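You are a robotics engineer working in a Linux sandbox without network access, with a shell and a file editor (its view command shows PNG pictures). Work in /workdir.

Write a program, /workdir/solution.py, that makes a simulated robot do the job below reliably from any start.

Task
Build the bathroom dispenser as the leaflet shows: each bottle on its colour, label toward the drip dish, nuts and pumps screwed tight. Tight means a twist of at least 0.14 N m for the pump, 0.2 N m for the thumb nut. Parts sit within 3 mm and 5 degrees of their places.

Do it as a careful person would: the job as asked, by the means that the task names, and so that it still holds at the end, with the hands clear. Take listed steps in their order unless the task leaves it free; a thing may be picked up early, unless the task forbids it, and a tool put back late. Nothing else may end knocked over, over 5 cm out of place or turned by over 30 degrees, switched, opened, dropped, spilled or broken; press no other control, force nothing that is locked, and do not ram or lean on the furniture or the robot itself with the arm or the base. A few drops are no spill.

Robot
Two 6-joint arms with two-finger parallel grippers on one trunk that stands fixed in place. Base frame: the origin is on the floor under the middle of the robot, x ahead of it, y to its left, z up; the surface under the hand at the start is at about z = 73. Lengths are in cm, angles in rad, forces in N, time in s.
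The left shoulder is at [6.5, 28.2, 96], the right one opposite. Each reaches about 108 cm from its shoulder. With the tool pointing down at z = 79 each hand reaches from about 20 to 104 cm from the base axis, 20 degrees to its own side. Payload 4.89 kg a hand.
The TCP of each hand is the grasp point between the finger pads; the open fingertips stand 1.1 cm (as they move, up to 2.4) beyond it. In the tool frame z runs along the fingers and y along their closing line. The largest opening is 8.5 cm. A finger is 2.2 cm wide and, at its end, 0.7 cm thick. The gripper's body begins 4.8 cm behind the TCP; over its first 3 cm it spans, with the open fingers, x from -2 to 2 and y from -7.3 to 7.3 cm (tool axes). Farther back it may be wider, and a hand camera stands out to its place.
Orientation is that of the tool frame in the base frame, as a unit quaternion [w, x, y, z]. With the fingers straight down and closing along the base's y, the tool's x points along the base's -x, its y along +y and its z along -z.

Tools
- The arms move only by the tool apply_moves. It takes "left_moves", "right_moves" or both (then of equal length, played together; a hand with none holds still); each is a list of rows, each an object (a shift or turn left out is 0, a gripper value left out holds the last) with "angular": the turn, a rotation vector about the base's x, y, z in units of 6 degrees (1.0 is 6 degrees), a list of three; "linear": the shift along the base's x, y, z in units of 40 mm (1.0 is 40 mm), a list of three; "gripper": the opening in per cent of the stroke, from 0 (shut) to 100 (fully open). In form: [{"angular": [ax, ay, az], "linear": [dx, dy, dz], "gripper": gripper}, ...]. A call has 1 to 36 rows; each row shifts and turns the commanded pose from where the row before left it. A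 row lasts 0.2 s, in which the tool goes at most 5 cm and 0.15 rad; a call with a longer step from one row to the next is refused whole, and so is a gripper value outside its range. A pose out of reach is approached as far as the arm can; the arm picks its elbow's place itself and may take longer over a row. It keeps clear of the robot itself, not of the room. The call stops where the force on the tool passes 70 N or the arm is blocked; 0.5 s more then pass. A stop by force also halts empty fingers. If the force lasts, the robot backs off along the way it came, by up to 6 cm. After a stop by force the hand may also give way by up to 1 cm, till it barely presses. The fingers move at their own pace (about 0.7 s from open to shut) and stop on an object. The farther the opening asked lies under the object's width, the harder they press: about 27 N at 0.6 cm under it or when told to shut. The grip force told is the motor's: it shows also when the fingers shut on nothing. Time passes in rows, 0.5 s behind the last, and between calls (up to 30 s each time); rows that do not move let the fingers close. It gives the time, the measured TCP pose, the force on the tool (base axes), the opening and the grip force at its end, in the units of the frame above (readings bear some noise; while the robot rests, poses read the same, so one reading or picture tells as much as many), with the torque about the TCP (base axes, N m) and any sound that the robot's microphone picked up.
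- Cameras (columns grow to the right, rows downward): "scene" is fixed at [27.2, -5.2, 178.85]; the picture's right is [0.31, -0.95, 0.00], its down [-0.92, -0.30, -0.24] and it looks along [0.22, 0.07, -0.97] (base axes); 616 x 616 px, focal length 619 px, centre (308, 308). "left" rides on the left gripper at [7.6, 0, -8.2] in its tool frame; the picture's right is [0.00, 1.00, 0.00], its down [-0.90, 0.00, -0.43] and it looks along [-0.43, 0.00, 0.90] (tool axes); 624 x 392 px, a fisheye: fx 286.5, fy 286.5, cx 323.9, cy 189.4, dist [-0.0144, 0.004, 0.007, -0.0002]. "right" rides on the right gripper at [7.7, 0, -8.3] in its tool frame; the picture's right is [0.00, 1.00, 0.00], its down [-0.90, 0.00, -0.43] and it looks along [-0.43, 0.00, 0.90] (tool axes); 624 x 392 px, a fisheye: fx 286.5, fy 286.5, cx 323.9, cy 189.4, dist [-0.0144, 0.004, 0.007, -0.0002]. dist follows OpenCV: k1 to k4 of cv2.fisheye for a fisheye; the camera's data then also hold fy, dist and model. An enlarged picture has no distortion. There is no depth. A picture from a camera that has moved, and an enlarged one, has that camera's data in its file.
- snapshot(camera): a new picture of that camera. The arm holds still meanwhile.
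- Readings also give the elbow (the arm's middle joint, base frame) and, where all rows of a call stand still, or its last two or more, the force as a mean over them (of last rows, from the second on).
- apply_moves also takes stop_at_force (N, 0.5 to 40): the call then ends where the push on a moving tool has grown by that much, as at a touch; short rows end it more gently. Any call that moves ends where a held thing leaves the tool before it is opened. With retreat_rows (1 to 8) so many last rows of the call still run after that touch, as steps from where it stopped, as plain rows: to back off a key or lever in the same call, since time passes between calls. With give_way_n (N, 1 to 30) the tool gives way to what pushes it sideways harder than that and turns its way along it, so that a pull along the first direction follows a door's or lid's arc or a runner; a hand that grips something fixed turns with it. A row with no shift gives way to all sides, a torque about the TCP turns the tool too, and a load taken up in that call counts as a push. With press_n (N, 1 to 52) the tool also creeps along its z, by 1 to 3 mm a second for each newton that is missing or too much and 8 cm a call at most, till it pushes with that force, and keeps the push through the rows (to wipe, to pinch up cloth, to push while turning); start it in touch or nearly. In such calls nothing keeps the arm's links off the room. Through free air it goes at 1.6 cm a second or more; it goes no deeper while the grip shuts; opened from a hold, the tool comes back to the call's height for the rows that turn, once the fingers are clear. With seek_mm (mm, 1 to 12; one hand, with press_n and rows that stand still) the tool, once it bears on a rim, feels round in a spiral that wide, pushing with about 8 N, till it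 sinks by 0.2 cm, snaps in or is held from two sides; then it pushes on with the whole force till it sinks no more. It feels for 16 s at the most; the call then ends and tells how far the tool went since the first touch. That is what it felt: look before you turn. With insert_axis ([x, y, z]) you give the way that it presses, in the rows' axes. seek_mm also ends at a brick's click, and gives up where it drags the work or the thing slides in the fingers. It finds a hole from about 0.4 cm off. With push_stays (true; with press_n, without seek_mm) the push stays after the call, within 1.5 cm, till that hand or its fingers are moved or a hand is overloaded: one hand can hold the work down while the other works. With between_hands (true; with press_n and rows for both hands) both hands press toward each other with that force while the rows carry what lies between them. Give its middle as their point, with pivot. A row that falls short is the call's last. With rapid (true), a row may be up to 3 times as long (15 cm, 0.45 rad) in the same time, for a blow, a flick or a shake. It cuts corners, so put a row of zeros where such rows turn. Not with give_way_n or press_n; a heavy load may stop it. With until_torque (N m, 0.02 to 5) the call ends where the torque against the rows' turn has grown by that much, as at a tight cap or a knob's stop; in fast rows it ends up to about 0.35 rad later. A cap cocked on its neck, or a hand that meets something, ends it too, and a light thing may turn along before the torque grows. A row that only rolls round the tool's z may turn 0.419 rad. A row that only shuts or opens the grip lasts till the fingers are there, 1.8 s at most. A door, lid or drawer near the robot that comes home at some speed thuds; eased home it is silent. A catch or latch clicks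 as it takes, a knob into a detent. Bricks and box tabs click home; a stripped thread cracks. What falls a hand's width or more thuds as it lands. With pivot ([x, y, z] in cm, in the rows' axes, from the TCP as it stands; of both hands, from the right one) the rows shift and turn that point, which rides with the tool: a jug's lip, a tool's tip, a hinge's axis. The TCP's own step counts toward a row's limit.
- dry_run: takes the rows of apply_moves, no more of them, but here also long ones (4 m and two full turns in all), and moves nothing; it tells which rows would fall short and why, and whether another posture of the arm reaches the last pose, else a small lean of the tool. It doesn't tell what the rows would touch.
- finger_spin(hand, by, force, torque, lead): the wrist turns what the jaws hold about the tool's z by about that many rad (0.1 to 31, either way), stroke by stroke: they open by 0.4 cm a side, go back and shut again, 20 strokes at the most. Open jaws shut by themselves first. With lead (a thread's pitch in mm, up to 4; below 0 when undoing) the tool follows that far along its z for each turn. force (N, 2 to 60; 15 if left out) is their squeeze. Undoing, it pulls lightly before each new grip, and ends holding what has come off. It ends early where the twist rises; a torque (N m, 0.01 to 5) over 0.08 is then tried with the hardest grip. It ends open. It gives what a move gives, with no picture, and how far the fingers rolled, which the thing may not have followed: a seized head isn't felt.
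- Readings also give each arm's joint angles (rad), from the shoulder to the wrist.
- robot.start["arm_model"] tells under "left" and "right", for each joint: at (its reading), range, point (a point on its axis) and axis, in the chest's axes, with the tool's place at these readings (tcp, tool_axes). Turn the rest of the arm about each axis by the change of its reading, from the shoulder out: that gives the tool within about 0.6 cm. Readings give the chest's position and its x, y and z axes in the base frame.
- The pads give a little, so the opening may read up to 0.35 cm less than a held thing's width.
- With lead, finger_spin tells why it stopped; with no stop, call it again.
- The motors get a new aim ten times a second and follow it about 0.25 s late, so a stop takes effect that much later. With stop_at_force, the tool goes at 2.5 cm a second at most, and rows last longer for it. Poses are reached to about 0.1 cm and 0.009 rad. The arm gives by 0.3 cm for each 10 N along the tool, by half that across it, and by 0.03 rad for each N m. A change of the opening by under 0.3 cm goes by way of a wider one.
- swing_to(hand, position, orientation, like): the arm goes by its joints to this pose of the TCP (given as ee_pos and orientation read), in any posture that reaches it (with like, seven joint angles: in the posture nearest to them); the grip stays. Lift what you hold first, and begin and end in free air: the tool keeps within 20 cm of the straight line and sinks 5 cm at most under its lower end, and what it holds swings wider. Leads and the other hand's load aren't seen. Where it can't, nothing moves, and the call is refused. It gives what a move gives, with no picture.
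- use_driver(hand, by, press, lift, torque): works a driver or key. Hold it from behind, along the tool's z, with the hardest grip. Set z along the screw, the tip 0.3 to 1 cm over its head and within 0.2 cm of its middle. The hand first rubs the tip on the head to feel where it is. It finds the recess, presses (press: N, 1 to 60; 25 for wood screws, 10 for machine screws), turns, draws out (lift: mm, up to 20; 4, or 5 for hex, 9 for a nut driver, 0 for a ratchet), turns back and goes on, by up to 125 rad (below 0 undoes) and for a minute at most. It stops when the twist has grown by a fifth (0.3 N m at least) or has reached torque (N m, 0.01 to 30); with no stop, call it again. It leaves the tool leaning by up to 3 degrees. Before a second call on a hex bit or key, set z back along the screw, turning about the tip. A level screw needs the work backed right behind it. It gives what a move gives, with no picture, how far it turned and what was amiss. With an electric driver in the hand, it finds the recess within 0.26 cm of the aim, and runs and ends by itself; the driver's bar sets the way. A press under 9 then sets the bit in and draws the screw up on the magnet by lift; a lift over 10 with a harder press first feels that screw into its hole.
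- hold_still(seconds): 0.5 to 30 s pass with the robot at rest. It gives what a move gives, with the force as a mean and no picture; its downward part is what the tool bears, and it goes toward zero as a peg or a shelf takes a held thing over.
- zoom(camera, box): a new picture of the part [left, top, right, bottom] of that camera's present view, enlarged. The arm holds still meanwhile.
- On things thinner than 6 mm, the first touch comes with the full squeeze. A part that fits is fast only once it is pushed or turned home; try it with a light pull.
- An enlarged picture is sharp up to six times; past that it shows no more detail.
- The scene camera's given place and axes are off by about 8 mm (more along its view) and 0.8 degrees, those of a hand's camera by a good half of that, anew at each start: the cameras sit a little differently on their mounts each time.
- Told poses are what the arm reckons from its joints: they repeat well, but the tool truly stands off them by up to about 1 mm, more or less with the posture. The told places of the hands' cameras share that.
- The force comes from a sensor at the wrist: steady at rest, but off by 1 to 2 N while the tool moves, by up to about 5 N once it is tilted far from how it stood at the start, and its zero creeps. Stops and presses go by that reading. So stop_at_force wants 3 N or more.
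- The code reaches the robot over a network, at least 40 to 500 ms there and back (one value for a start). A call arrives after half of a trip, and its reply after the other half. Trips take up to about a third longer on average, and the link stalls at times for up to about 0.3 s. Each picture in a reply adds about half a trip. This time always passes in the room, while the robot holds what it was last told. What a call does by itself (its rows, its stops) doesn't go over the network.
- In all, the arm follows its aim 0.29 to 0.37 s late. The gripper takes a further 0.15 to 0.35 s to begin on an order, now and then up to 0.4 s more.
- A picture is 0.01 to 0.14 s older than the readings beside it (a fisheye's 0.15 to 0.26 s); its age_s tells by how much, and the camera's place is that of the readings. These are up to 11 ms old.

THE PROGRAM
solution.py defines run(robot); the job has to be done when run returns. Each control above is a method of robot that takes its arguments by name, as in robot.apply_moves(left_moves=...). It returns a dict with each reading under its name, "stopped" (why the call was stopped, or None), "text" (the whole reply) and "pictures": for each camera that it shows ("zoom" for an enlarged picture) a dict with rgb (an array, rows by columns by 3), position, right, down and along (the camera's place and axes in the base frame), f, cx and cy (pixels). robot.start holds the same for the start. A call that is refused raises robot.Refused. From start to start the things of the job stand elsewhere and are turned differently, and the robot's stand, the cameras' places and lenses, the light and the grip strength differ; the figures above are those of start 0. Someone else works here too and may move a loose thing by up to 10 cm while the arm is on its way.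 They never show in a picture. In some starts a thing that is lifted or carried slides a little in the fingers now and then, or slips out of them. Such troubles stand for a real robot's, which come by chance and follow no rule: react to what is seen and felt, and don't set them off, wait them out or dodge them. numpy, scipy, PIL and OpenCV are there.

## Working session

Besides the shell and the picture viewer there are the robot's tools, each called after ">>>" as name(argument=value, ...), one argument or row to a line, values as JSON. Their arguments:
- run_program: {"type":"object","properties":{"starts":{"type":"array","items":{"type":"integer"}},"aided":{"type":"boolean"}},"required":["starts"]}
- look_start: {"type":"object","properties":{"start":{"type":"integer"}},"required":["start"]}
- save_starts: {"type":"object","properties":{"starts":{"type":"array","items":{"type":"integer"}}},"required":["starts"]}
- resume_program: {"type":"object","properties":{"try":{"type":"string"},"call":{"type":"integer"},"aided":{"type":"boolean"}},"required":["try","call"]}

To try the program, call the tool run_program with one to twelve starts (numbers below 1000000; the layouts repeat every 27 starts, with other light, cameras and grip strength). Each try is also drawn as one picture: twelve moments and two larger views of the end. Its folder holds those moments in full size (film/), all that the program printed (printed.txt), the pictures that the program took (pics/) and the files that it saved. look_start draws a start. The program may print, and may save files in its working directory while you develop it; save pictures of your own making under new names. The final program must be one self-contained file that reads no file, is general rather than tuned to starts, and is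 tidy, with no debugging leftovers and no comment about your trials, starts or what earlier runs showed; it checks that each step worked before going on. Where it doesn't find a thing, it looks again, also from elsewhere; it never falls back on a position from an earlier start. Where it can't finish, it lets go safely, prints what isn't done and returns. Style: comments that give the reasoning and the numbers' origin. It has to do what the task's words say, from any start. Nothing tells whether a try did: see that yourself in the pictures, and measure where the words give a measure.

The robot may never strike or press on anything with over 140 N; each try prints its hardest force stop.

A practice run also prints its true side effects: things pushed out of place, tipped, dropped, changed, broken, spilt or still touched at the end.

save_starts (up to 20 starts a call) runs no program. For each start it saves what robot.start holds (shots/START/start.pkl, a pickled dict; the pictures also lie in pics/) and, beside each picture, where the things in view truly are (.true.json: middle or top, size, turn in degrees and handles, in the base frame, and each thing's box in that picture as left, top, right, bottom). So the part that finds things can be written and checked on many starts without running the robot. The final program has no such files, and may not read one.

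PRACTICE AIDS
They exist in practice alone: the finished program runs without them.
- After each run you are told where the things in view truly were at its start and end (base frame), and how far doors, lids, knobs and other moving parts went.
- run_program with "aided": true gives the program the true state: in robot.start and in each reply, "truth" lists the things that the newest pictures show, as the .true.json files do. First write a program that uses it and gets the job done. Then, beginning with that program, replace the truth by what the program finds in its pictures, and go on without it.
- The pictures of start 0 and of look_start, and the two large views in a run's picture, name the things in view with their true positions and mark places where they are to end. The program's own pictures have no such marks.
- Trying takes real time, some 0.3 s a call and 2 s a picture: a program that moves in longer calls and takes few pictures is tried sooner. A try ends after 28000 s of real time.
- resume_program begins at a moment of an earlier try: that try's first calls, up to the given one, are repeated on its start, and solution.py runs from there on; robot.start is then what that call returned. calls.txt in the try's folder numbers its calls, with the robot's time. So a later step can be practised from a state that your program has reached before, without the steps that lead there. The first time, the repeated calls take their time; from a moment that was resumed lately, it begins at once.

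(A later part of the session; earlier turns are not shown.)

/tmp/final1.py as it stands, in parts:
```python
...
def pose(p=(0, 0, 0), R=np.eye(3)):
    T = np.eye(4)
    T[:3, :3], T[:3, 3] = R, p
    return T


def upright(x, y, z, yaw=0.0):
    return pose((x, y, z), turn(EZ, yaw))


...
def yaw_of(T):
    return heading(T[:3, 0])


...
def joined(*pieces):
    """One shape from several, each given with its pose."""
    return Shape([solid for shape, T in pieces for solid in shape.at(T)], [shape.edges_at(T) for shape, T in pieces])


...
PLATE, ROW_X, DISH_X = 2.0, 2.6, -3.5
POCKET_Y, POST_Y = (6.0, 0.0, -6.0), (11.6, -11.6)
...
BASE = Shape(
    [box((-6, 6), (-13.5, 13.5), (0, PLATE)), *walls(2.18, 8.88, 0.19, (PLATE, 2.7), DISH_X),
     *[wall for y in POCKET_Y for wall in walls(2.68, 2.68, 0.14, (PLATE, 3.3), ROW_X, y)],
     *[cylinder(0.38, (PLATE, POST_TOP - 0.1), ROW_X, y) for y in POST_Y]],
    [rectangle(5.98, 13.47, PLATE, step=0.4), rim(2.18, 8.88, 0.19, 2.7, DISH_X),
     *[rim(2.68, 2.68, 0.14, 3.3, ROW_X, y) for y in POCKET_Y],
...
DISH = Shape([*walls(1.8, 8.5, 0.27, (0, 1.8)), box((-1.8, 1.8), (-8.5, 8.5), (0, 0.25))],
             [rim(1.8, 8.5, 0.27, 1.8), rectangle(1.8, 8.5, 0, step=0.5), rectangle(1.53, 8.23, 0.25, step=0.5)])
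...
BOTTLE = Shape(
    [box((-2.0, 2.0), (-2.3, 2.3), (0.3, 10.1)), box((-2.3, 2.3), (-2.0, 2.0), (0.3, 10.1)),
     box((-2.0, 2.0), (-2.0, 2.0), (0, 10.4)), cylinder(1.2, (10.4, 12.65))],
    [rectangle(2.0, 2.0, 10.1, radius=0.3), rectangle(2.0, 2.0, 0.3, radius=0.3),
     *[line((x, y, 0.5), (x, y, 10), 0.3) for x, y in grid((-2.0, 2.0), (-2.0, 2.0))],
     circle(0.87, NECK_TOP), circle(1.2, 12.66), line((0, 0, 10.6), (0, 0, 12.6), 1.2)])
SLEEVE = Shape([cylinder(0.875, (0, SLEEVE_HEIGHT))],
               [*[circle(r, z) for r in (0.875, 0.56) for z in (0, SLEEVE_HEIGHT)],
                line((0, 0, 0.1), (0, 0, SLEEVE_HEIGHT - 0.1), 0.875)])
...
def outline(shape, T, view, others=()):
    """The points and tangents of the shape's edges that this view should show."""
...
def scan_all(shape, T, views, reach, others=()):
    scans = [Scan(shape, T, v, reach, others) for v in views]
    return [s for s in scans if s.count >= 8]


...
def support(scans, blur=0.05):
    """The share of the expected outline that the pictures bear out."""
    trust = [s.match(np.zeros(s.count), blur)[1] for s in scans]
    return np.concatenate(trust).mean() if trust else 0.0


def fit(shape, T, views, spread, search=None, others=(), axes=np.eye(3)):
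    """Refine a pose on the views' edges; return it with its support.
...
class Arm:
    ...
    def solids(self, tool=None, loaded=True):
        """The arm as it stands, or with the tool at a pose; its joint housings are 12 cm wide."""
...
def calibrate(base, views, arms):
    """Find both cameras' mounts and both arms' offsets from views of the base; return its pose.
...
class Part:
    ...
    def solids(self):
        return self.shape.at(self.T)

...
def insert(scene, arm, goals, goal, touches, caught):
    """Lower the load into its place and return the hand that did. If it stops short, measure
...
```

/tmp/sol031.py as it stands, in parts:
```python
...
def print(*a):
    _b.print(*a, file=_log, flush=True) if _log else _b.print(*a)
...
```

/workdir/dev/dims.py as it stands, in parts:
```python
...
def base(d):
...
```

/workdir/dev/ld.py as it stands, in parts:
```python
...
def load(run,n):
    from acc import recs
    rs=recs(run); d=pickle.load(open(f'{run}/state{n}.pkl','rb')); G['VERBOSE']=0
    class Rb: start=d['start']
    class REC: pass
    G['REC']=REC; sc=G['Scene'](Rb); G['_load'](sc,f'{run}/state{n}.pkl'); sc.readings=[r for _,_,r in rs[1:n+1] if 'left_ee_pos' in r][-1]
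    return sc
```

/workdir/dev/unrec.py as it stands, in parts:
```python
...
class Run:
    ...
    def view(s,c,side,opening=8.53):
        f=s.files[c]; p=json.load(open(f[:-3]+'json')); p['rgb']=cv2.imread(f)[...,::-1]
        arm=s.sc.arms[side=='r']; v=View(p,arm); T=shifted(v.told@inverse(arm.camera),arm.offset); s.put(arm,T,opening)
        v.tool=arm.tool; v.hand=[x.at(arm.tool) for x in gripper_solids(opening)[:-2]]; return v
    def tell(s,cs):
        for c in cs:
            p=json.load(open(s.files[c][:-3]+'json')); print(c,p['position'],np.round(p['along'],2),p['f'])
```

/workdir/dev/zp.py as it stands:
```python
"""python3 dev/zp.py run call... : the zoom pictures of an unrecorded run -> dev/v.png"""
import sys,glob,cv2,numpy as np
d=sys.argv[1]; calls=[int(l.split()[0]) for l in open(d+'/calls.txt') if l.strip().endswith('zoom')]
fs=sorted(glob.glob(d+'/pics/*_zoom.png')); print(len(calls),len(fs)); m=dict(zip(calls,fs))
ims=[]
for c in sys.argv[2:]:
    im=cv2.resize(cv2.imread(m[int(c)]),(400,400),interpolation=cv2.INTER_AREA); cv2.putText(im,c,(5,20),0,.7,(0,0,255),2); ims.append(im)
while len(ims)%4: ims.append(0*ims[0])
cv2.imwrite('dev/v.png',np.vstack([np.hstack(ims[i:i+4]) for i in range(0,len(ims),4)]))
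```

```bash
cd /workdir; cat > dev/s2026.py <<'EOF'
import sys; sys.path.insert(0,'dev')
from unrec import *
r=Run('runs/034_start2026'); sc=r.sc
L=[r.view(c,'l') for c in range(8,27,2)]; R=[r.view(c,'r') for c in range(29,48,2)]
for a,vs in zip(sc.arms,(L,R)):
    tones=np.vstack([v.tone[::8,::8].reshape(-1,3) for v in vs]); a.grey=np.median(tones[tones[:,1]>np.median(tones[:,1])],axis=0)
sc.base=calibrate(upright(61,1.2,73),L+R,sc.arms); sc.table=sc.base[2,3]
print(sc.base[:3,3],yaw_of(sc.base),[(a.offset,a.mount[:3,3]) for a in sc.arms])
pickle.dump((sc.base,[(a.offset,a.mount,a.grey) for a in sc.arms]),open('dev/cal2026.pkl','wb'))
r.tell([c for c in r.calls if 100<c<260])
EOF
time python3 dev/s2026.py; sed -n '100,260p' runs/034_start2026/calls.txt | awk '{printf "%s:%s ", $1, substr($4,1,1)}'
```

```text
[60.9   0.96 72.85] 0.11458764135735652 [(array([-0.02, -0.09, -0.13]), array([-0.06, -0.13,  0.53])), (array([0.02, 0.09, 0.13]), array([ 0.34, -0.35, -0.03]))]
101 [40.94, -34.04, 118.75] [-0.21 -0.   -0.98] 568.9
103 [13.76, -34.01, 106.85] [ 0.5   0.   -0.87] 442.6
105 [31.7, -8.61, 101.13] [ 0.   -0.71 -0.71] 443.1
107 [49.79, -16.06, 101.19] [-0.5  -0.5  -0.71] 444.5
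109 [40.31, -16.1, 109.01] [ 0.5   0.41 -0.76] 433.1
111 [57.76, 1.2, 114.68] [ 0.09  0.01 -1.  ] 433.1
113 [62.36, 8.13, 116.26] [-0.04 -0.17 -0.98] 433.1
115 [51.69, -13.83, 114.7] [ 0.1   0.01 -0.99] 433.1
117 [51.76, -35.66, 114.57] [ 0.1  -0.01 -0.99] 433.1
119 [38.29, -19.4, 120.93] [ 0.    0.21 -0.98] 568.0
121 [38.36, 7.86, 109.08] [-0.   -0.5  -0.87] 445.1
123 [63.72, -10.18, 103.36] [-0.71 -0.   -0.71] 443.6
125 [56.29, -28.11, 103.37] [-0.5   0.5  -0.71] 444.2
128 [42.8, 27.06, 111.38] [ 0.31 -0.26 -0.91] 433.1
130 [64.74, 27.04, 111.35] [ 0.31 -0.26 -0.91] 433.1
132 [64.8, 49.05, 111.34] [ 0.31 -0.26 -0.91] 433.1
134 [53.71, 56.98, 111.36] [ 0.31 -0.26 -0.91] 433.1
136 [42.85, 49.07, 111.35] [ 0.31 -0.26 -0.91] 433.1
138 [52.54, 1.05, 111.62] [ 0.26  0.   -0.96] 433.1
141 [42.66, -25.15, 111.02] [ 0.32  0.27 -0.91] 433.1
143 [64.76, -25.03, 111.08] [ 0.31  0.26 -0.91] 433.1
145 [64.79, -47.1, 111.08] [ 0.31  0.26 -0.91] 433.1
147 [53.81, -55.05, 111.13] [ 0.31  0.26 -0.91] 433.1
149 [42.82, -47.04, 111.13] [ 0.31  0.26 -0.91] 433.1
151 [52.46, 0.92, 111.26] [ 0.26 -0.   -0.96] 433.1
154 [76.96, 13.29, 91.44] [-0.03 -0.43 -0.9 ] 422.1
160 [57.48, 8.7, 89.64] [-0.   -0.43 -0.9 ] 335.5
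161 [48.7, -39.78, 112.79] [ 0.29  0.81 -0.5 ] 1465.7
166 [57.53, 8.69, 93.88] [-0.01 -0.42 -0.91] 483.6
167 [48.7, -39.78, 112.8] [ 0.29  0.81 -0.5 ] 1497.7
169 [42.6, 25.89, 97.98] [ 0.35 -0.26 -0.9 ] 536.3
175 [63.45, 2.75, 96.18] [ 0.01 -0.43 -0.9 ] 368.0
176 [48.71, -39.77, 112.79] [ 0.29  0.81 -0.5 ] 1558.9
181 [63.56, 2.82, 100.18] [-0.   -0.43 -0.9 ] 620.3
182 [48.7, -39.78, 112.8] [ 0.29  0.81 -0.5 ] 1597.0
185 [33.97, -4.87, 107.02] [ 0.71  0.   -0.71] 1454.9
188 [52.42, 23.07, 98.03] [ 0.43  0.03 -0.9 ] 541.8
194 [63.51, 9.17, 95.95] [-0.   -0.43 -0.9 ] 362.1
195 [48.65, -39.41, 112.81] [ 0.3   0.81 -0.5 ] 1666.8
201 [63.61, 8.86, 99.64] [-0.   -0.42 -0.91] 595.0
202 [48.64, -39.4, 112.81] [ 0.3   0.81 -0.5 ] 1650.8
205 [34.02, 1.15, 107.04] [ 0.71 -0.   -0.71] 1453.3
208 [68.8, 25.88, 98.03] [ 0.4   0.17 -0.9 ] 539.5
215 [63.49, 15.13, 96.05] [ 0.   -0.43 -0.9 ] 362.1
216 [48.71, -39.43, 112.72] [ 0.29  0.82 -0.49] 1672.8
221 [63.44, 14.5, 100.2] [ 0.01 -0.42 -0.91] 604.5
222 [48.7, -39.43, 112.72] [ 0.29  0.82 -0.49] 1664.7
224 [39.73, 7.37, 101.72] [ 0.71  0.   -0.71] 1115.7
227 [57.31, -21.36, 98.68] [ 0.42  0.1  -0.9 ] 734.5
233 [57.98, 7.49, 106.82] [ 0.3  0.3 -0.9] 429.1
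234 [48.6, 42.17, 112.94] [ 0.3  -0.81 -0.5 ] 1220.8
241 [58.07, 7.37, 98.48] [ 0.31  0.3  -0.9 ] 636.4
242 [48.6, 42.18, 112.94] [ 0.3  -0.81 -0.5 ] 1415.9
244 [64.31, -21.48, 98.77] [ 0.42  0.11 -0.9 ] 738.8
250 [58.31, -16.16, 106.84] [ 0.3  0.3 -0.9] 427.5
251 [48.6, 42.18, 112.94] [ 0.3  -0.81 -0.5 ] 1589.6
256 [57.99, -16.26, 99.76] [ 0.31  0.32 -0.9 ] 675.6
257 [48.6, 42.18, 112.94] [ 0.3  -0.81 -0.5 ] 1664.7
259 [46.9, -6.99, 91.45] [-0.    0.44 -0.9 ] 351.7
100:a 101:z 102:a 103:z 104:a 105:z 106:a 107:z 108:a 109:z 110:a 111:z 112:a 113:z 114:a 115:z 116:a 117:z 118:a 119:z 120:a 121:z 122:a 123:z 124:a 125:z 126:a 127:a 128:z 129:a 130:z 131:a 132:z 133:a 134:z 135:a 136:z 137:a 138:z 139:a 140:a 141:z 142:a 143:z 144:a 145:z 146:a 147:z 148:a 149:z 150:a 151:z 152:a 153:a 154:z 155:a 156:a 157:a 158:a 159:a 160:z 161:z 162:a 163:a 164:a 165:a 166:z 167:z 168:a 169:z 170:a 171:a 172:a 173:a 174:a 175:z 176:z 177:a 178:a 179:a 180:a 181:z 182:z 183:a 184:a 185:z 186:a 187:a 188:z 189:a 190:a 191:a 192:a 193:a 194:z 195:z 196:a 197:a 198:a 199:a 200:a 201:z 202:z 203:a 204:a 205:z 206:a 207:a 208:z 209:a 210:a 211:a 212:a 213:a 214:a 215:z 216:z 217:a 218:a 219:a 220:a 221:z 222:z 223:a 224:z 225:a 226:a 227:z 228:a 229:a 230:a 231:a 232:a 233:z 234:z 235:a 236:a 237:a 238:a 239:a 240:a 241:z 242:z 243:a 244:z 245:a 246:a 247:a 248:a 249:a 250:z 251:z 252:a 253:a 254:a 255:a 256:z 257:z 258:a 259:z 260:a 
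real	0m9.202s
user	0m13.356s
sys	0m0.874s
```

```bash
cd /workdir; cat > dev/t2026.py <<'EOF'
import sys; sys.path.insert(0,'dev')
from unrec import *
r=Run('runs/034_start2026'); sc=r.sc
sc.base,arms=pickle.load(open('dev/cal2026.pkl','rb')); sc.table=sc.base[2,3]
for a,v in zip(sc.arms,arms): a.offset,a.mount,a.grey=v
B=sc.base
def at(x,y,z): return upright(x,y,z)
seq=[((160,'l',3.6),(161,'r'),[],(DISH,at(DISH_X,0,6))),((166,'l',4.5),(167,'r'),[],(DISH,at(DISH_X,0,2))),
((175,'l',4.6),(176,'r'),[(DISH,at(DISH_X,0,2))],(BOTTLE,at(ROW_X,-6,5))),((181,'l',5.5),(182,'r'),[(DISH,at(DISH_X,0,2))],(BOTTLE,at(ROW_X,-6,2))),
((194,'l',4.6),(195,'r'),[(DISH,at(DISH_X,0,2)),(BOTTLE,at(ROW_X,-6,2))],(BOTTLE,at(ROW_X,0,5))),
((201,'l',5.5),(202,'r'),[(DISH,at(DISH_X,0,2)),(BOTTLE,at(ROW_X,-6,2))],(BOTTLE,at(ROW_X,0,2))),
((215,'l',4.6),(216,'r'),[(DISH,at(DISH_X,0,2)),(BOTTLE,at(ROW_X,-6,2)),(BOTTLE,at(ROW_X,0,2))],(BOTTLE,at(ROW_X,6,5))),
((233,'r',1.75),(234,'l'),[(DISH,at(DISH_X,0,2))]+[(BOTTLE,at(ROW_X,y,2)) for y in POCKET_Y],(SLEEVE,at(ROW_X,11.6,16)))]
for a,b,placed,(sh,T) in seq:
    vs=[r.view(*a),r.view(*b)]; vs[1].hand+=vs[0].arm.solids(loaded=False)
    built=joined((BASE,pose()),*placed); others=sh.at(B@T)
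    f0=fit(built,B,vs,(0,0,.5,.15,.15,.1),None,others); f1=fit(built,B,vs,(0,0,.5,.15,.15,.1),(0,0,4,1.5,1.5,0),others)
    s0=support(scan_all(built,B,vs,.2,others))
    print(a[0],'asis %.2f'%s0,*[f"| {s:.2f} {(F-B)[:3,3]} {yaw_of(F)-yaw_of(B):.1f}" for F,s in (f0,f1)])
    for v in vs:
        F,s=fit(built,B,[v],(0,0,0,.1,.1,.1),(0,0,0,.15,.15,.15),others); F2,s2=fit(built,B,[v],(0,0,0,.1,.1,.1),(0,0,0,.6,.6,.3),others)
        print('    ',len(outline(built,B,v,others)[0]),f"{s:.2f}",(F-B)[:3,3],f"{s2:.2f}",(F2-B)[:3,3])
EOF
time python3 dev/t2026.py
```

```text
160 asis 0.56 | 0.61 [ 0.04  0.01 -0.08] 0.1 | 0.66 [ 0.02  0.48 -0.01] 0.2
     474 0.78 [-0.03  0.07  0.04] 0.78 [-0.03  0.07  0.04]
     719 0.63 [ 0.03 -0.11 -0.02] 0.82 [-0.01  0.33  0.13]
166 asis 0.59 | 0.65 [ 0.02  0.04 -0.07] 0.0 | 0.69 [0.   0.46 0.02] 0.1
     851 0.81 [ 0.    0.08 -0.  ] 0.81 [ 0.    0.08 -0.  ]
     936 0.65 [-0.   -0.18  0.07] 0.81 [-0.02  0.31  0.16]
175 asis 0.63 | 0.69 [0.01 0.03 0.08] 0.0 | 0.75 [0.01 0.38 0.09] 0.0
     770 0.81 [-0.    0.03  0.02] 0.81 [-0.    0.03  0.02]
     959 0.81 [-0.01  0.31  0.16] 0.81 [-0.    0.32  0.15]
181 asis 0.63 | 0.68 [-0.    0.04  0.1 ] 0.1 | 0.76 [0.   0.4  0.08] 0.1
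     814 0.83 [-0.01  0.04  0.02] 0.83 [-0.01  0.04  0.02]
     1026 0.81 [-0.03  0.28  0.19] 0.81 [-0.02  0.29  0.18]
194 asis 0.60 | 0.68 [-0.01  0.06  0.09] -0.0 | 0.70 [0.   0.37 0.1 ] 0.1
     737 0.81 [-0.02  0.05  0.02] 0.81 [-0.02  0.05  0.02]
     843 0.75 [-0.03  0.22  0.21] 0.75 [-0.03  0.24  0.2 ]
201 asis 0.68 | 0.69 [0.01 0.01 0.05] 0.0 | 0.69 [0.01 0.01 0.05] 0.0
     1026 0.82 [0.   0.01 0.02] 0.82 [0.   0.01 0.02]
     1065 0.78 [-0.03  0.26  0.22] 0.78 [-0.03  0.27  0.21]
215 asis 0.49 | 0.64 [-0.05  0.09  0.1 ] -0.4 | 0.67 [-0.    0.35  0.08] 0.1
     374 0.77 [-0.02  0.09  0.05] 0.77 [-0.02  0.09  0.05]
     740 0.70 [-0.02  0.3   0.12] 0.70 [-0.01  0.32  0.11]
233 asis 0.40 | 0.55 [0.07 0.   0.09] 0.1 | 0.56 [0.07 0.09 0.12] -0.1
     749 0.57 [ 0.13  0.09 -0.01] 0.57 [ 0.13  0.09 -0.01]
     1007 0.65 [ 0.11 -0.16 -0.02] 0.65 [ 0.12 -0.18 -0.04]
real	0m9.916s
user	0m13.382s
sys	0m0.884s
```

```bash
cd /workdir; python3 - <<'EOF'
import sys; sys.path.insert(0,'dev')
from unrec import *
r=Run('runs/034_start2024'); r.tell([c for c in r.calls if 325<c<460])
EOF
sed -n '325,460p' runs/034_start2024/calls.txt | awk '{printf "%s:%s:%s ", $1,int($2), substr($4,1,1)}'; python3 dev/zp.py runs/034_start2024 354 360 361 366 367 369 384 392 411 417 418 421
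```

```text
336 [55.14, -13.04, 100.6] [ 0.36 -0.35 -0.86] 905.9
338 [72.06, -23.54, 103.97] [-0.21 -0.   -0.98] 901.2
340 [55.16, -34.22, 100.64] [ 0.35  0.35 -0.87] 905.3
342 [45.46, -38.66, 100.66] [ 0.35  0.36 -0.86] 905.9
344 [62.37, -27.92, 104.11] [-0.21  0.   -0.98] 905.9
346 [45.55, -17.35, 100.74] [ 0.35 -0.36 -0.87] 904.7
348 [60.54, -33.35, 111.96] [ 0.15 -0.15 -0.98] 900.6
350 [65.08, -52.75, 108.76] [-0.    0.5  -0.87] 906.5
352 [43.74, -37.68, 103.91] [ 0.7  -0.   -0.71] 905.3
354 [60.67, -33.49, 100.62] [ 0.25 -0.24 -0.94] 597.4
360 [67.97, -6.41, 109.93] [ 0.05  0.43 -0.9 ] 464.8
361 [53.98, 35.63, 113.04] [ 0.3  -0.81 -0.5 ] 1353.1
366 [68.15, -6.09, 104.61] [ 0.03  0.41 -0.91] 671.3
367 [53.98, 35.62, 113.03] [ 0.3  -0.81 -0.5 ] 1550.2
369 [67.95, -6.62, 104.75] [ 0.04  0.43 -0.9 ] 734.1
384 [74.18, 6.32, 104.44] [-0.31 -0.3  -0.9 ] 727.8
392 [74.24, 6.59, 104.34] [-0.3 -0.3 -0.9] 760.9
411 [55.42, -27.38, 93.69] [ 0.34  0.13 -0.93] 493.6
417 [57.78, -21.68, 116.87] [-0.29  0.53 -0.8 ] 351.3
418 [53.98, 35.63, 113.04] [ 0.3  -0.81 -0.5 ] 1215.4
421 [58.14, 2.91, 118.89] [-0.23 -0.85 -0.47] 556.7
428 [62.01, -1.66, 109.64] [ 0.38 -0.19 -0.9 ] 415.2
429 [53.97, -45.64, 112.94] [ 0.3   0.81 -0.5 ] 1529.4
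434 [61.82, -1.41, 104.46] [ 0.39 -0.21 -0.9 ] 627.4
435 [53.97, -45.63, 112.94] [ 0.3   0.81 -0.5 ] 1666.8
437 [62.02, -1.55, 104.77] [ 0.38 -0.2  -0.9 ] 681.6
452 [76.52, -6.08, 104.67] [-0.43  0.05 -0.9 ] 712.7
325:1042:a 326:1043:a 327:1047:a 328:1048:a 329:1049:a 330:1050:a 331:1051:a 332:1052:a 333:1053:a 334:1055:a 335:1057:a 336:1057:z 337:1059:a 338:1060:z 339:1062:a 340:1062:z 341:1066:a 342:1066:z 343:1068:a 344:1069:z 345:1071:a 346:1071:z 347:1075:a 348:1075:z 349:1078:a 350:1078:z 351:1082:a 352:1082:z 353:1114:a 354:1114:z 355:1118:a 356:1120:a 357:1122:a 358:1124:a 359:1130:a 360:1130:z 361:1130:z 362:1133:a 363:1141:a 364:1142:a 365:1144:a 366:1144:z 367:1144:z 368:1148:a 369:1148:z 370:1149:a 371:1153:a 372:1155:a 373:1156:a 374:1157:a 375:1158:a 376:1159:a 377:1161:a 378:1162:a 379:1164:a 380:1172:a 381:1173:a 382:1175:a 383:1177:a 384:1177:z 385:1180:a 386:1183:a 387:1185:a 388:1191:a 389:1193:a 390:1195:a 391:1196:a 392:1196:z 393:1199:a 394:1203:a 395:1205:a 396:1206:a 397:1207:a 398:1208:a 399:1209:a 400:1210:a 401:1211:a 402:1212:a 403:1213:a 404:1214:a 405:1215:a 406:1215:a 407:1216:a 408:1218:a 409:1220:a 410:1254:a 411:1254:z 412:1258:a 413:1259:a 414:1260:a 415:1261:a 416:1266:a 417:1266:z 418:1266:z 419:1269:a 420:1272:a 421:1272:z 422:1276:a 423:1279:a 424:1280:a 425:1282:a 426:1288:a 427:1292:a 428:1292:z 429:1292:z 430:1296:a 431:1304:a 432:1306:a 433:1308:a 434:1308:z 435:1308:z 436:1312:a 437:1312:z 438:1314:a 439:1318:a 440:1320:a 441:1321:a 442:1322:a 443:1323:a 444:1324:a 445:1325:a 446:1327:a 447:1329:a 448:1335:a 449:1336:a 450:1338:a 451:1340:a 452:1340:z 453:1343:a 454:1347:a 455:1349:a 456:1354:a 457:1355:a 458:1357:a 459:1359:a 460:1359:z 141 141
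```

View /workdir/dev/v.png

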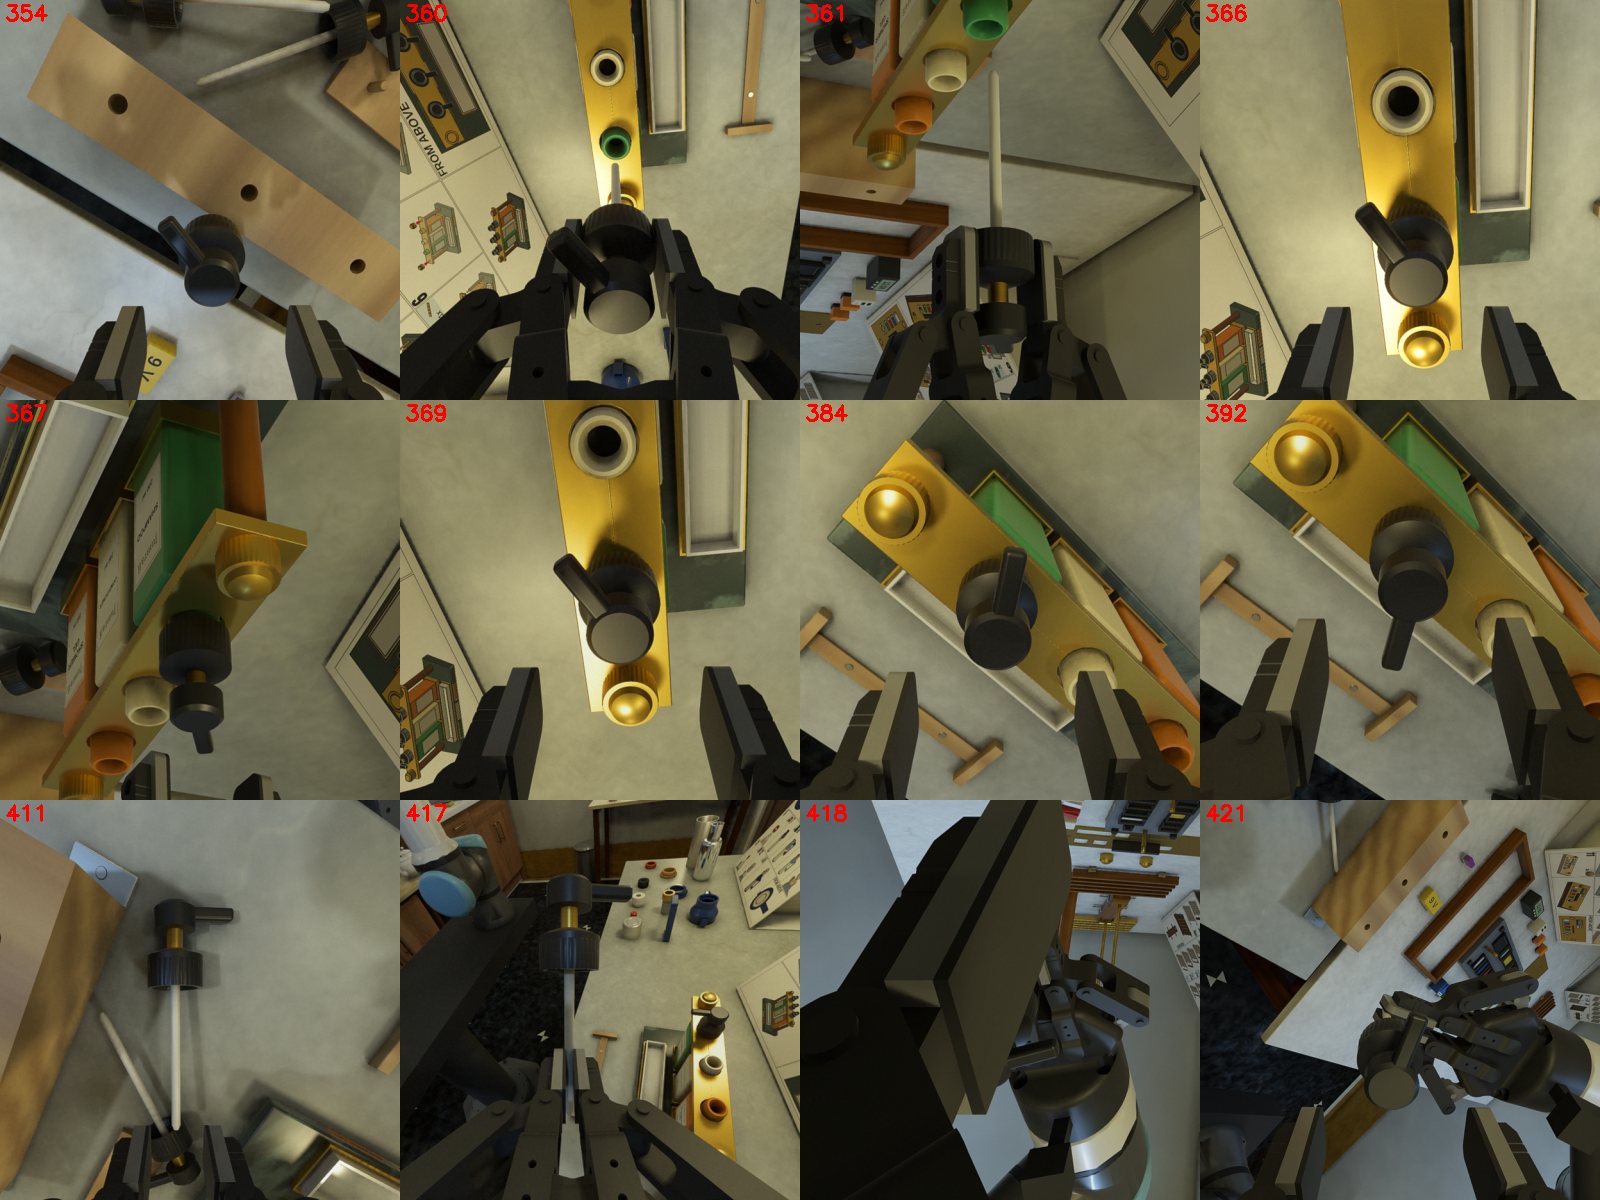

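```bash
cd /workdir; python3 - <<'EOF'
import sys; sys.path.insert(0,'dev')
from unrec import *
r=Run('runs/034_start2024'); r.tell([c for c in r.calls if 225<c<325])
EOF
sed -n '225,325p' runs/034_start2024/calls.txt | awk '{printf "%s:%s:%s ", $1,int($2), substr($4,1,1)}'; cat dev/baseev.py dev/holdev.py | head -70
```

```text
237 [95.1, -30.83, 90.01] [ 0.01  0.58 -0.82] 1226.3
244 [45.37, -21.05, 109.19] [ 0.49  0.42 -0.76] 433.1
246 [59.86, 7.03, 110.76] [ 0.17 -0.3  -0.94] 433.1
248 [56.64, -18.72, 114.77] [ 0.1   0.   -0.99] 433.1
250 [70.91, -18.74, 115.27] [ 0.28  0.   -0.96] 433.1
252 [70.99, -40.65, 115.26] [ 0.28  0.   -0.96] 433.1
254 [76.13, -22.92, 111.43] [ 0.21 -0.   -0.98] 1679.0
256 [69.13, -7.93, 95.4] [ 0.5 -0.5 -0.7] 1679.0
258 [62.92, -22.96, 95.53] [ 0.7  -0.   -0.71] 1679.0
260 [77.25, -21.26, 91.55] [ 0.4  -0.07 -0.92] 1190.1
266 [65.58, -16.37, 112.27] [-0.37  0.2  -0.91] 369.5
267 [53.93, 36.58, 113.02] [ 0.29 -0.81 -0.5 ] 1468.9
270 [61.12, -3.3, 116.0] [ 0.02 -0.7  -0.71] 1145.5
277 [62.08, -11.89, 100.42] [ 0.37 -0.21 -0.9 ] 354.0
278 [53.88, -44.62, 112.98] [ 0.3   0.81 -0.5 ] 1354.4
287 [45.32, 17.91, 86.26] [ 0.38 -0.22 -0.9 ] 355.6
288 [53.88, -44.63, 112.98] [ 0.3   0.81 -0.5 ] 1475.2
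294 [47.69, 18.26, 103.78] [ 0.15 -0.15 -0.98] 1676.9
296 [67.12, 13.91, 100.39] [-0.5   0.   -0.87] 1676.9
298 [52.26, -1.23, 100.43] [-0.    0.5  -0.87] 1676.9
301 [46.67, 8.58, 90.77] [ 0.3  0.3 -0.9] 1183.9
307 [61.35, -18.46, 99.79] [ 0.42  0.11 -0.9 ] 368.0
308 [53.98, 35.63, 113.03] [ 0.3  -0.81 -0.5 ] 1635.0
225:571:f 226:634:f 227:660:f 228:662:a 229:664:a 230:664:a 231:668:a 232:670:a 233:671:a 234:673:a 235:675:a 236:687:a 237:687:z 238:691:a 239:693:a 240:694:a 241:695:a 242:698:a 243:701:a 244:701:z 245:705:a 246:705:z 247:709:a 248:709:z 249:711:a 250:711:z 251:713:a 252:713:z 253:736:a 254:736:z 255:739:a 256:739:z 257:741:a 258:741:z 259:758:a 260:758:z 261:762:a 262:764:a 263:765:a 264:766:a 265:770:a 266:770:z 267:770:z 268:774:a 269:778:a 270:778:z 271:782:a 272:784:a 273:785:a 274:788:a 275:793:a 276:798:a 277:798:z 278:798:z 279:800:a 280:803:a 281:804:a 282:807:a 283:808:a 284:809:a 285:814:a 286:819:a 287:819:z 288:819:z 289:821:a 290:822:a 291:824:a 292:826:a 293:828:a 294:828:z 295:831:a 296:831:z 297:834:a 298:834:z 299:840:a 300:844:a 301:844:z 302:848:a 303:851:a 304:852:a 305:853:a 306:858:a 307:858:z 308:858:z 309:861:a 310:863:a 311:864:a 312:866:a 313:868:a 314:869:a 315:870:a 316:872:a 317:874:a 318:875:a 319:879:a 320:881:a 321:946:f 322:1013:f 323:1039:f 324:1040:a 325:1042:a import sys,glob,pickle,time; sys.path.insert(0,'dev')
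from vw import *
import os
for f in sorted(glob.glob('/tmp/watch_*.pkl')):
    cases,routes,n0=pickle.load(open(f,'rb')); run='runs/'+f[11:-4]
    if not cases: continue
    sc=load(run,n0); rs=recs(run); out=[]; t0=time.time()
    for c in cases:
        d=pickle.load(open(c['state'],'rb')); sc.parts=[]
        for n,v in d['parts']: p=Part(KINDS[n],None,[]); vars(p).update(v); sc.parts.append(p)
        part=[p for p,i in zip(sc.parts,c['part']) if i][0]
        views=views_of(sc,rs,[c['n']-1,c['n']])
        built=joined((BASE,pose()),*[(p.shape,inverse(sc.base)@p.T) for p in sc.parts if p.placed and p is not part])
        others=[s for p in sc.loose() if p is not part for s in p.solids]+sc.fixtures+part.shape.at(c['T'])
        T,share=fit_near(built,sc.base,views,(0,0,0.5,0.15,0.15,0.1),[(0,0,4,1.5,1.5,0)],others)
        posts=[(ROW_X,y,0) for y in POST_Y]; dd=np.linalg.norm((carry(T,posts)-carry(sc.base,posts))[:,:2],axis=1).max()
        out.append(f"{c['kind'][:3]} {share:.2f}/{dd:.2f}")
        if dd>.3: print('   ',c['n'],T[:3,3]-sc.base[:3,3],yaw_of(T))
    print(run,' '.join(out),round((time.time()-t0)/len(cases),2))
"""evaluate measure_hold on collected cases"""
import sys,glob,pickle,os; sys.path.insert(0,'dev')
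from vw import *
def cases(kinds=None,runs='*'):
    for f in sorted(glob.glob(f'/tmp/holds_028_start{runs}.pkl')):
        cs=[c for c in pickle.load(open(f,'rb')) if not kinds or c['kind'] in kinds]
        if not cs: continue
        rs=recs(cs[0]['run'])
        for c in cs:
            d=pickle.load(open(c['state'],'rb')); G['VERBOSE']=0
            class Rb:
                start=d['start']; n=int(c['state'].split('hold')[-1][:-4])
                class Refused(Exception): pass
                @classmethod
                def zoom(s,**k):
                    s.n+=1; r=rs[s.n][2]; s.last=r
                    return {**r,'pictures':{c:{**p,'rgb':cv2.imdecode(p['rgb'],1)} for c,p in r.get('pictures',{}).items()}}
            class REC: pass
            G['REC']=REC; sc=Scene(Rb)
            for k in ('base','table','pocket_colours','bare'): setattr(sc,k,d[k])
            sc.fixtures,sc.unseen=[[Solid(*s) for s in d[k]] for k in ('fixtures','unseen')]
            for n,v in d['parts']: p=Part(KINDS[n],None,[]); vars(p).update(v); sc.parts.append(p)
            for a,v in zip(sc.arms,d['arms']): a.offset,a.mount,a.grey=v; a.park=lambda:None
            while rs[Rb.n+1][0]!='zoom': Rb.n+=1
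            sc.readings=[r for _,_,r in rs[1:Rb.n+1] if 'left_ee_pos' in r][-1]
            arm=sc.arms[c['arm']=='right']; arm.load=[p for p in sc.parts if p.in_hand is not None][0]
            truth=[t for k in (1,2) for t in rs[Rb.n+k][2].get('truth',[])]
            yield c,sc,arm,truth,Rb
NAMES=dict(bar='lock bar',pump='pump',nut='thumb nut',dish='drip dish',sleeve='teak',bottle='bottle')
def true_of(c,truth,T,shape):
    ts=[t for t in truth if NAMES[c['kind']] in t['name']]
    return min(ts,key=lambda t:np.linalg.norm(t['centre']-carry(T,shape.middle))) if ts else None
if __name__=='__main__':
    for c,sc,arm,truth,Rb in cases(sys.argv[1].split(',')):
        part=arm.load; t=true_of(c,truth,arm.tool@part.in_hand,part.shape); shares=[]
        f0=G['fit']
        def spy(*a,**k):
            r=f0(*a,**k); shares.append(round(float(r[1]),2)); return r
        G['fit']=spy
        try: G['measure_hold'](sc,arm)
        except Trouble: pass
        G['fit']=f0
        e=lambda H:carry(arm.tool@H,part.shape.middle)-t['centre']
        print(c['run'][-7:],c['n'],c['kind'],'before',e(c['before']),'old',e(c['after']),'new',e(part.in_hand),shares[2:6],len(shares))
```

```bash
cd /workdir; python3 dev/zp.py runs/034_start2024 260 266 270 277 278 287 288 294 301 307 308 237; sed -n '/^def start_nut/,/^def tighten/p' src/i_screw.py; ls /tmp/watch_*.pkl /tmp/holds_* 2>/dev/null | wc -l
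```

```text
141 141
def start_nut(arm):
    """Turn a nut into its thread under a light push; tell whether it has caught."""
    arm.roll(min(20 - arm.roll_at(arm.tool), 0))
    arm.roll(120, NUT_LEAD, 15, press_n=4)
    return held_down(arm)


def tighten(arm, zero, torque, step, most):
15
```

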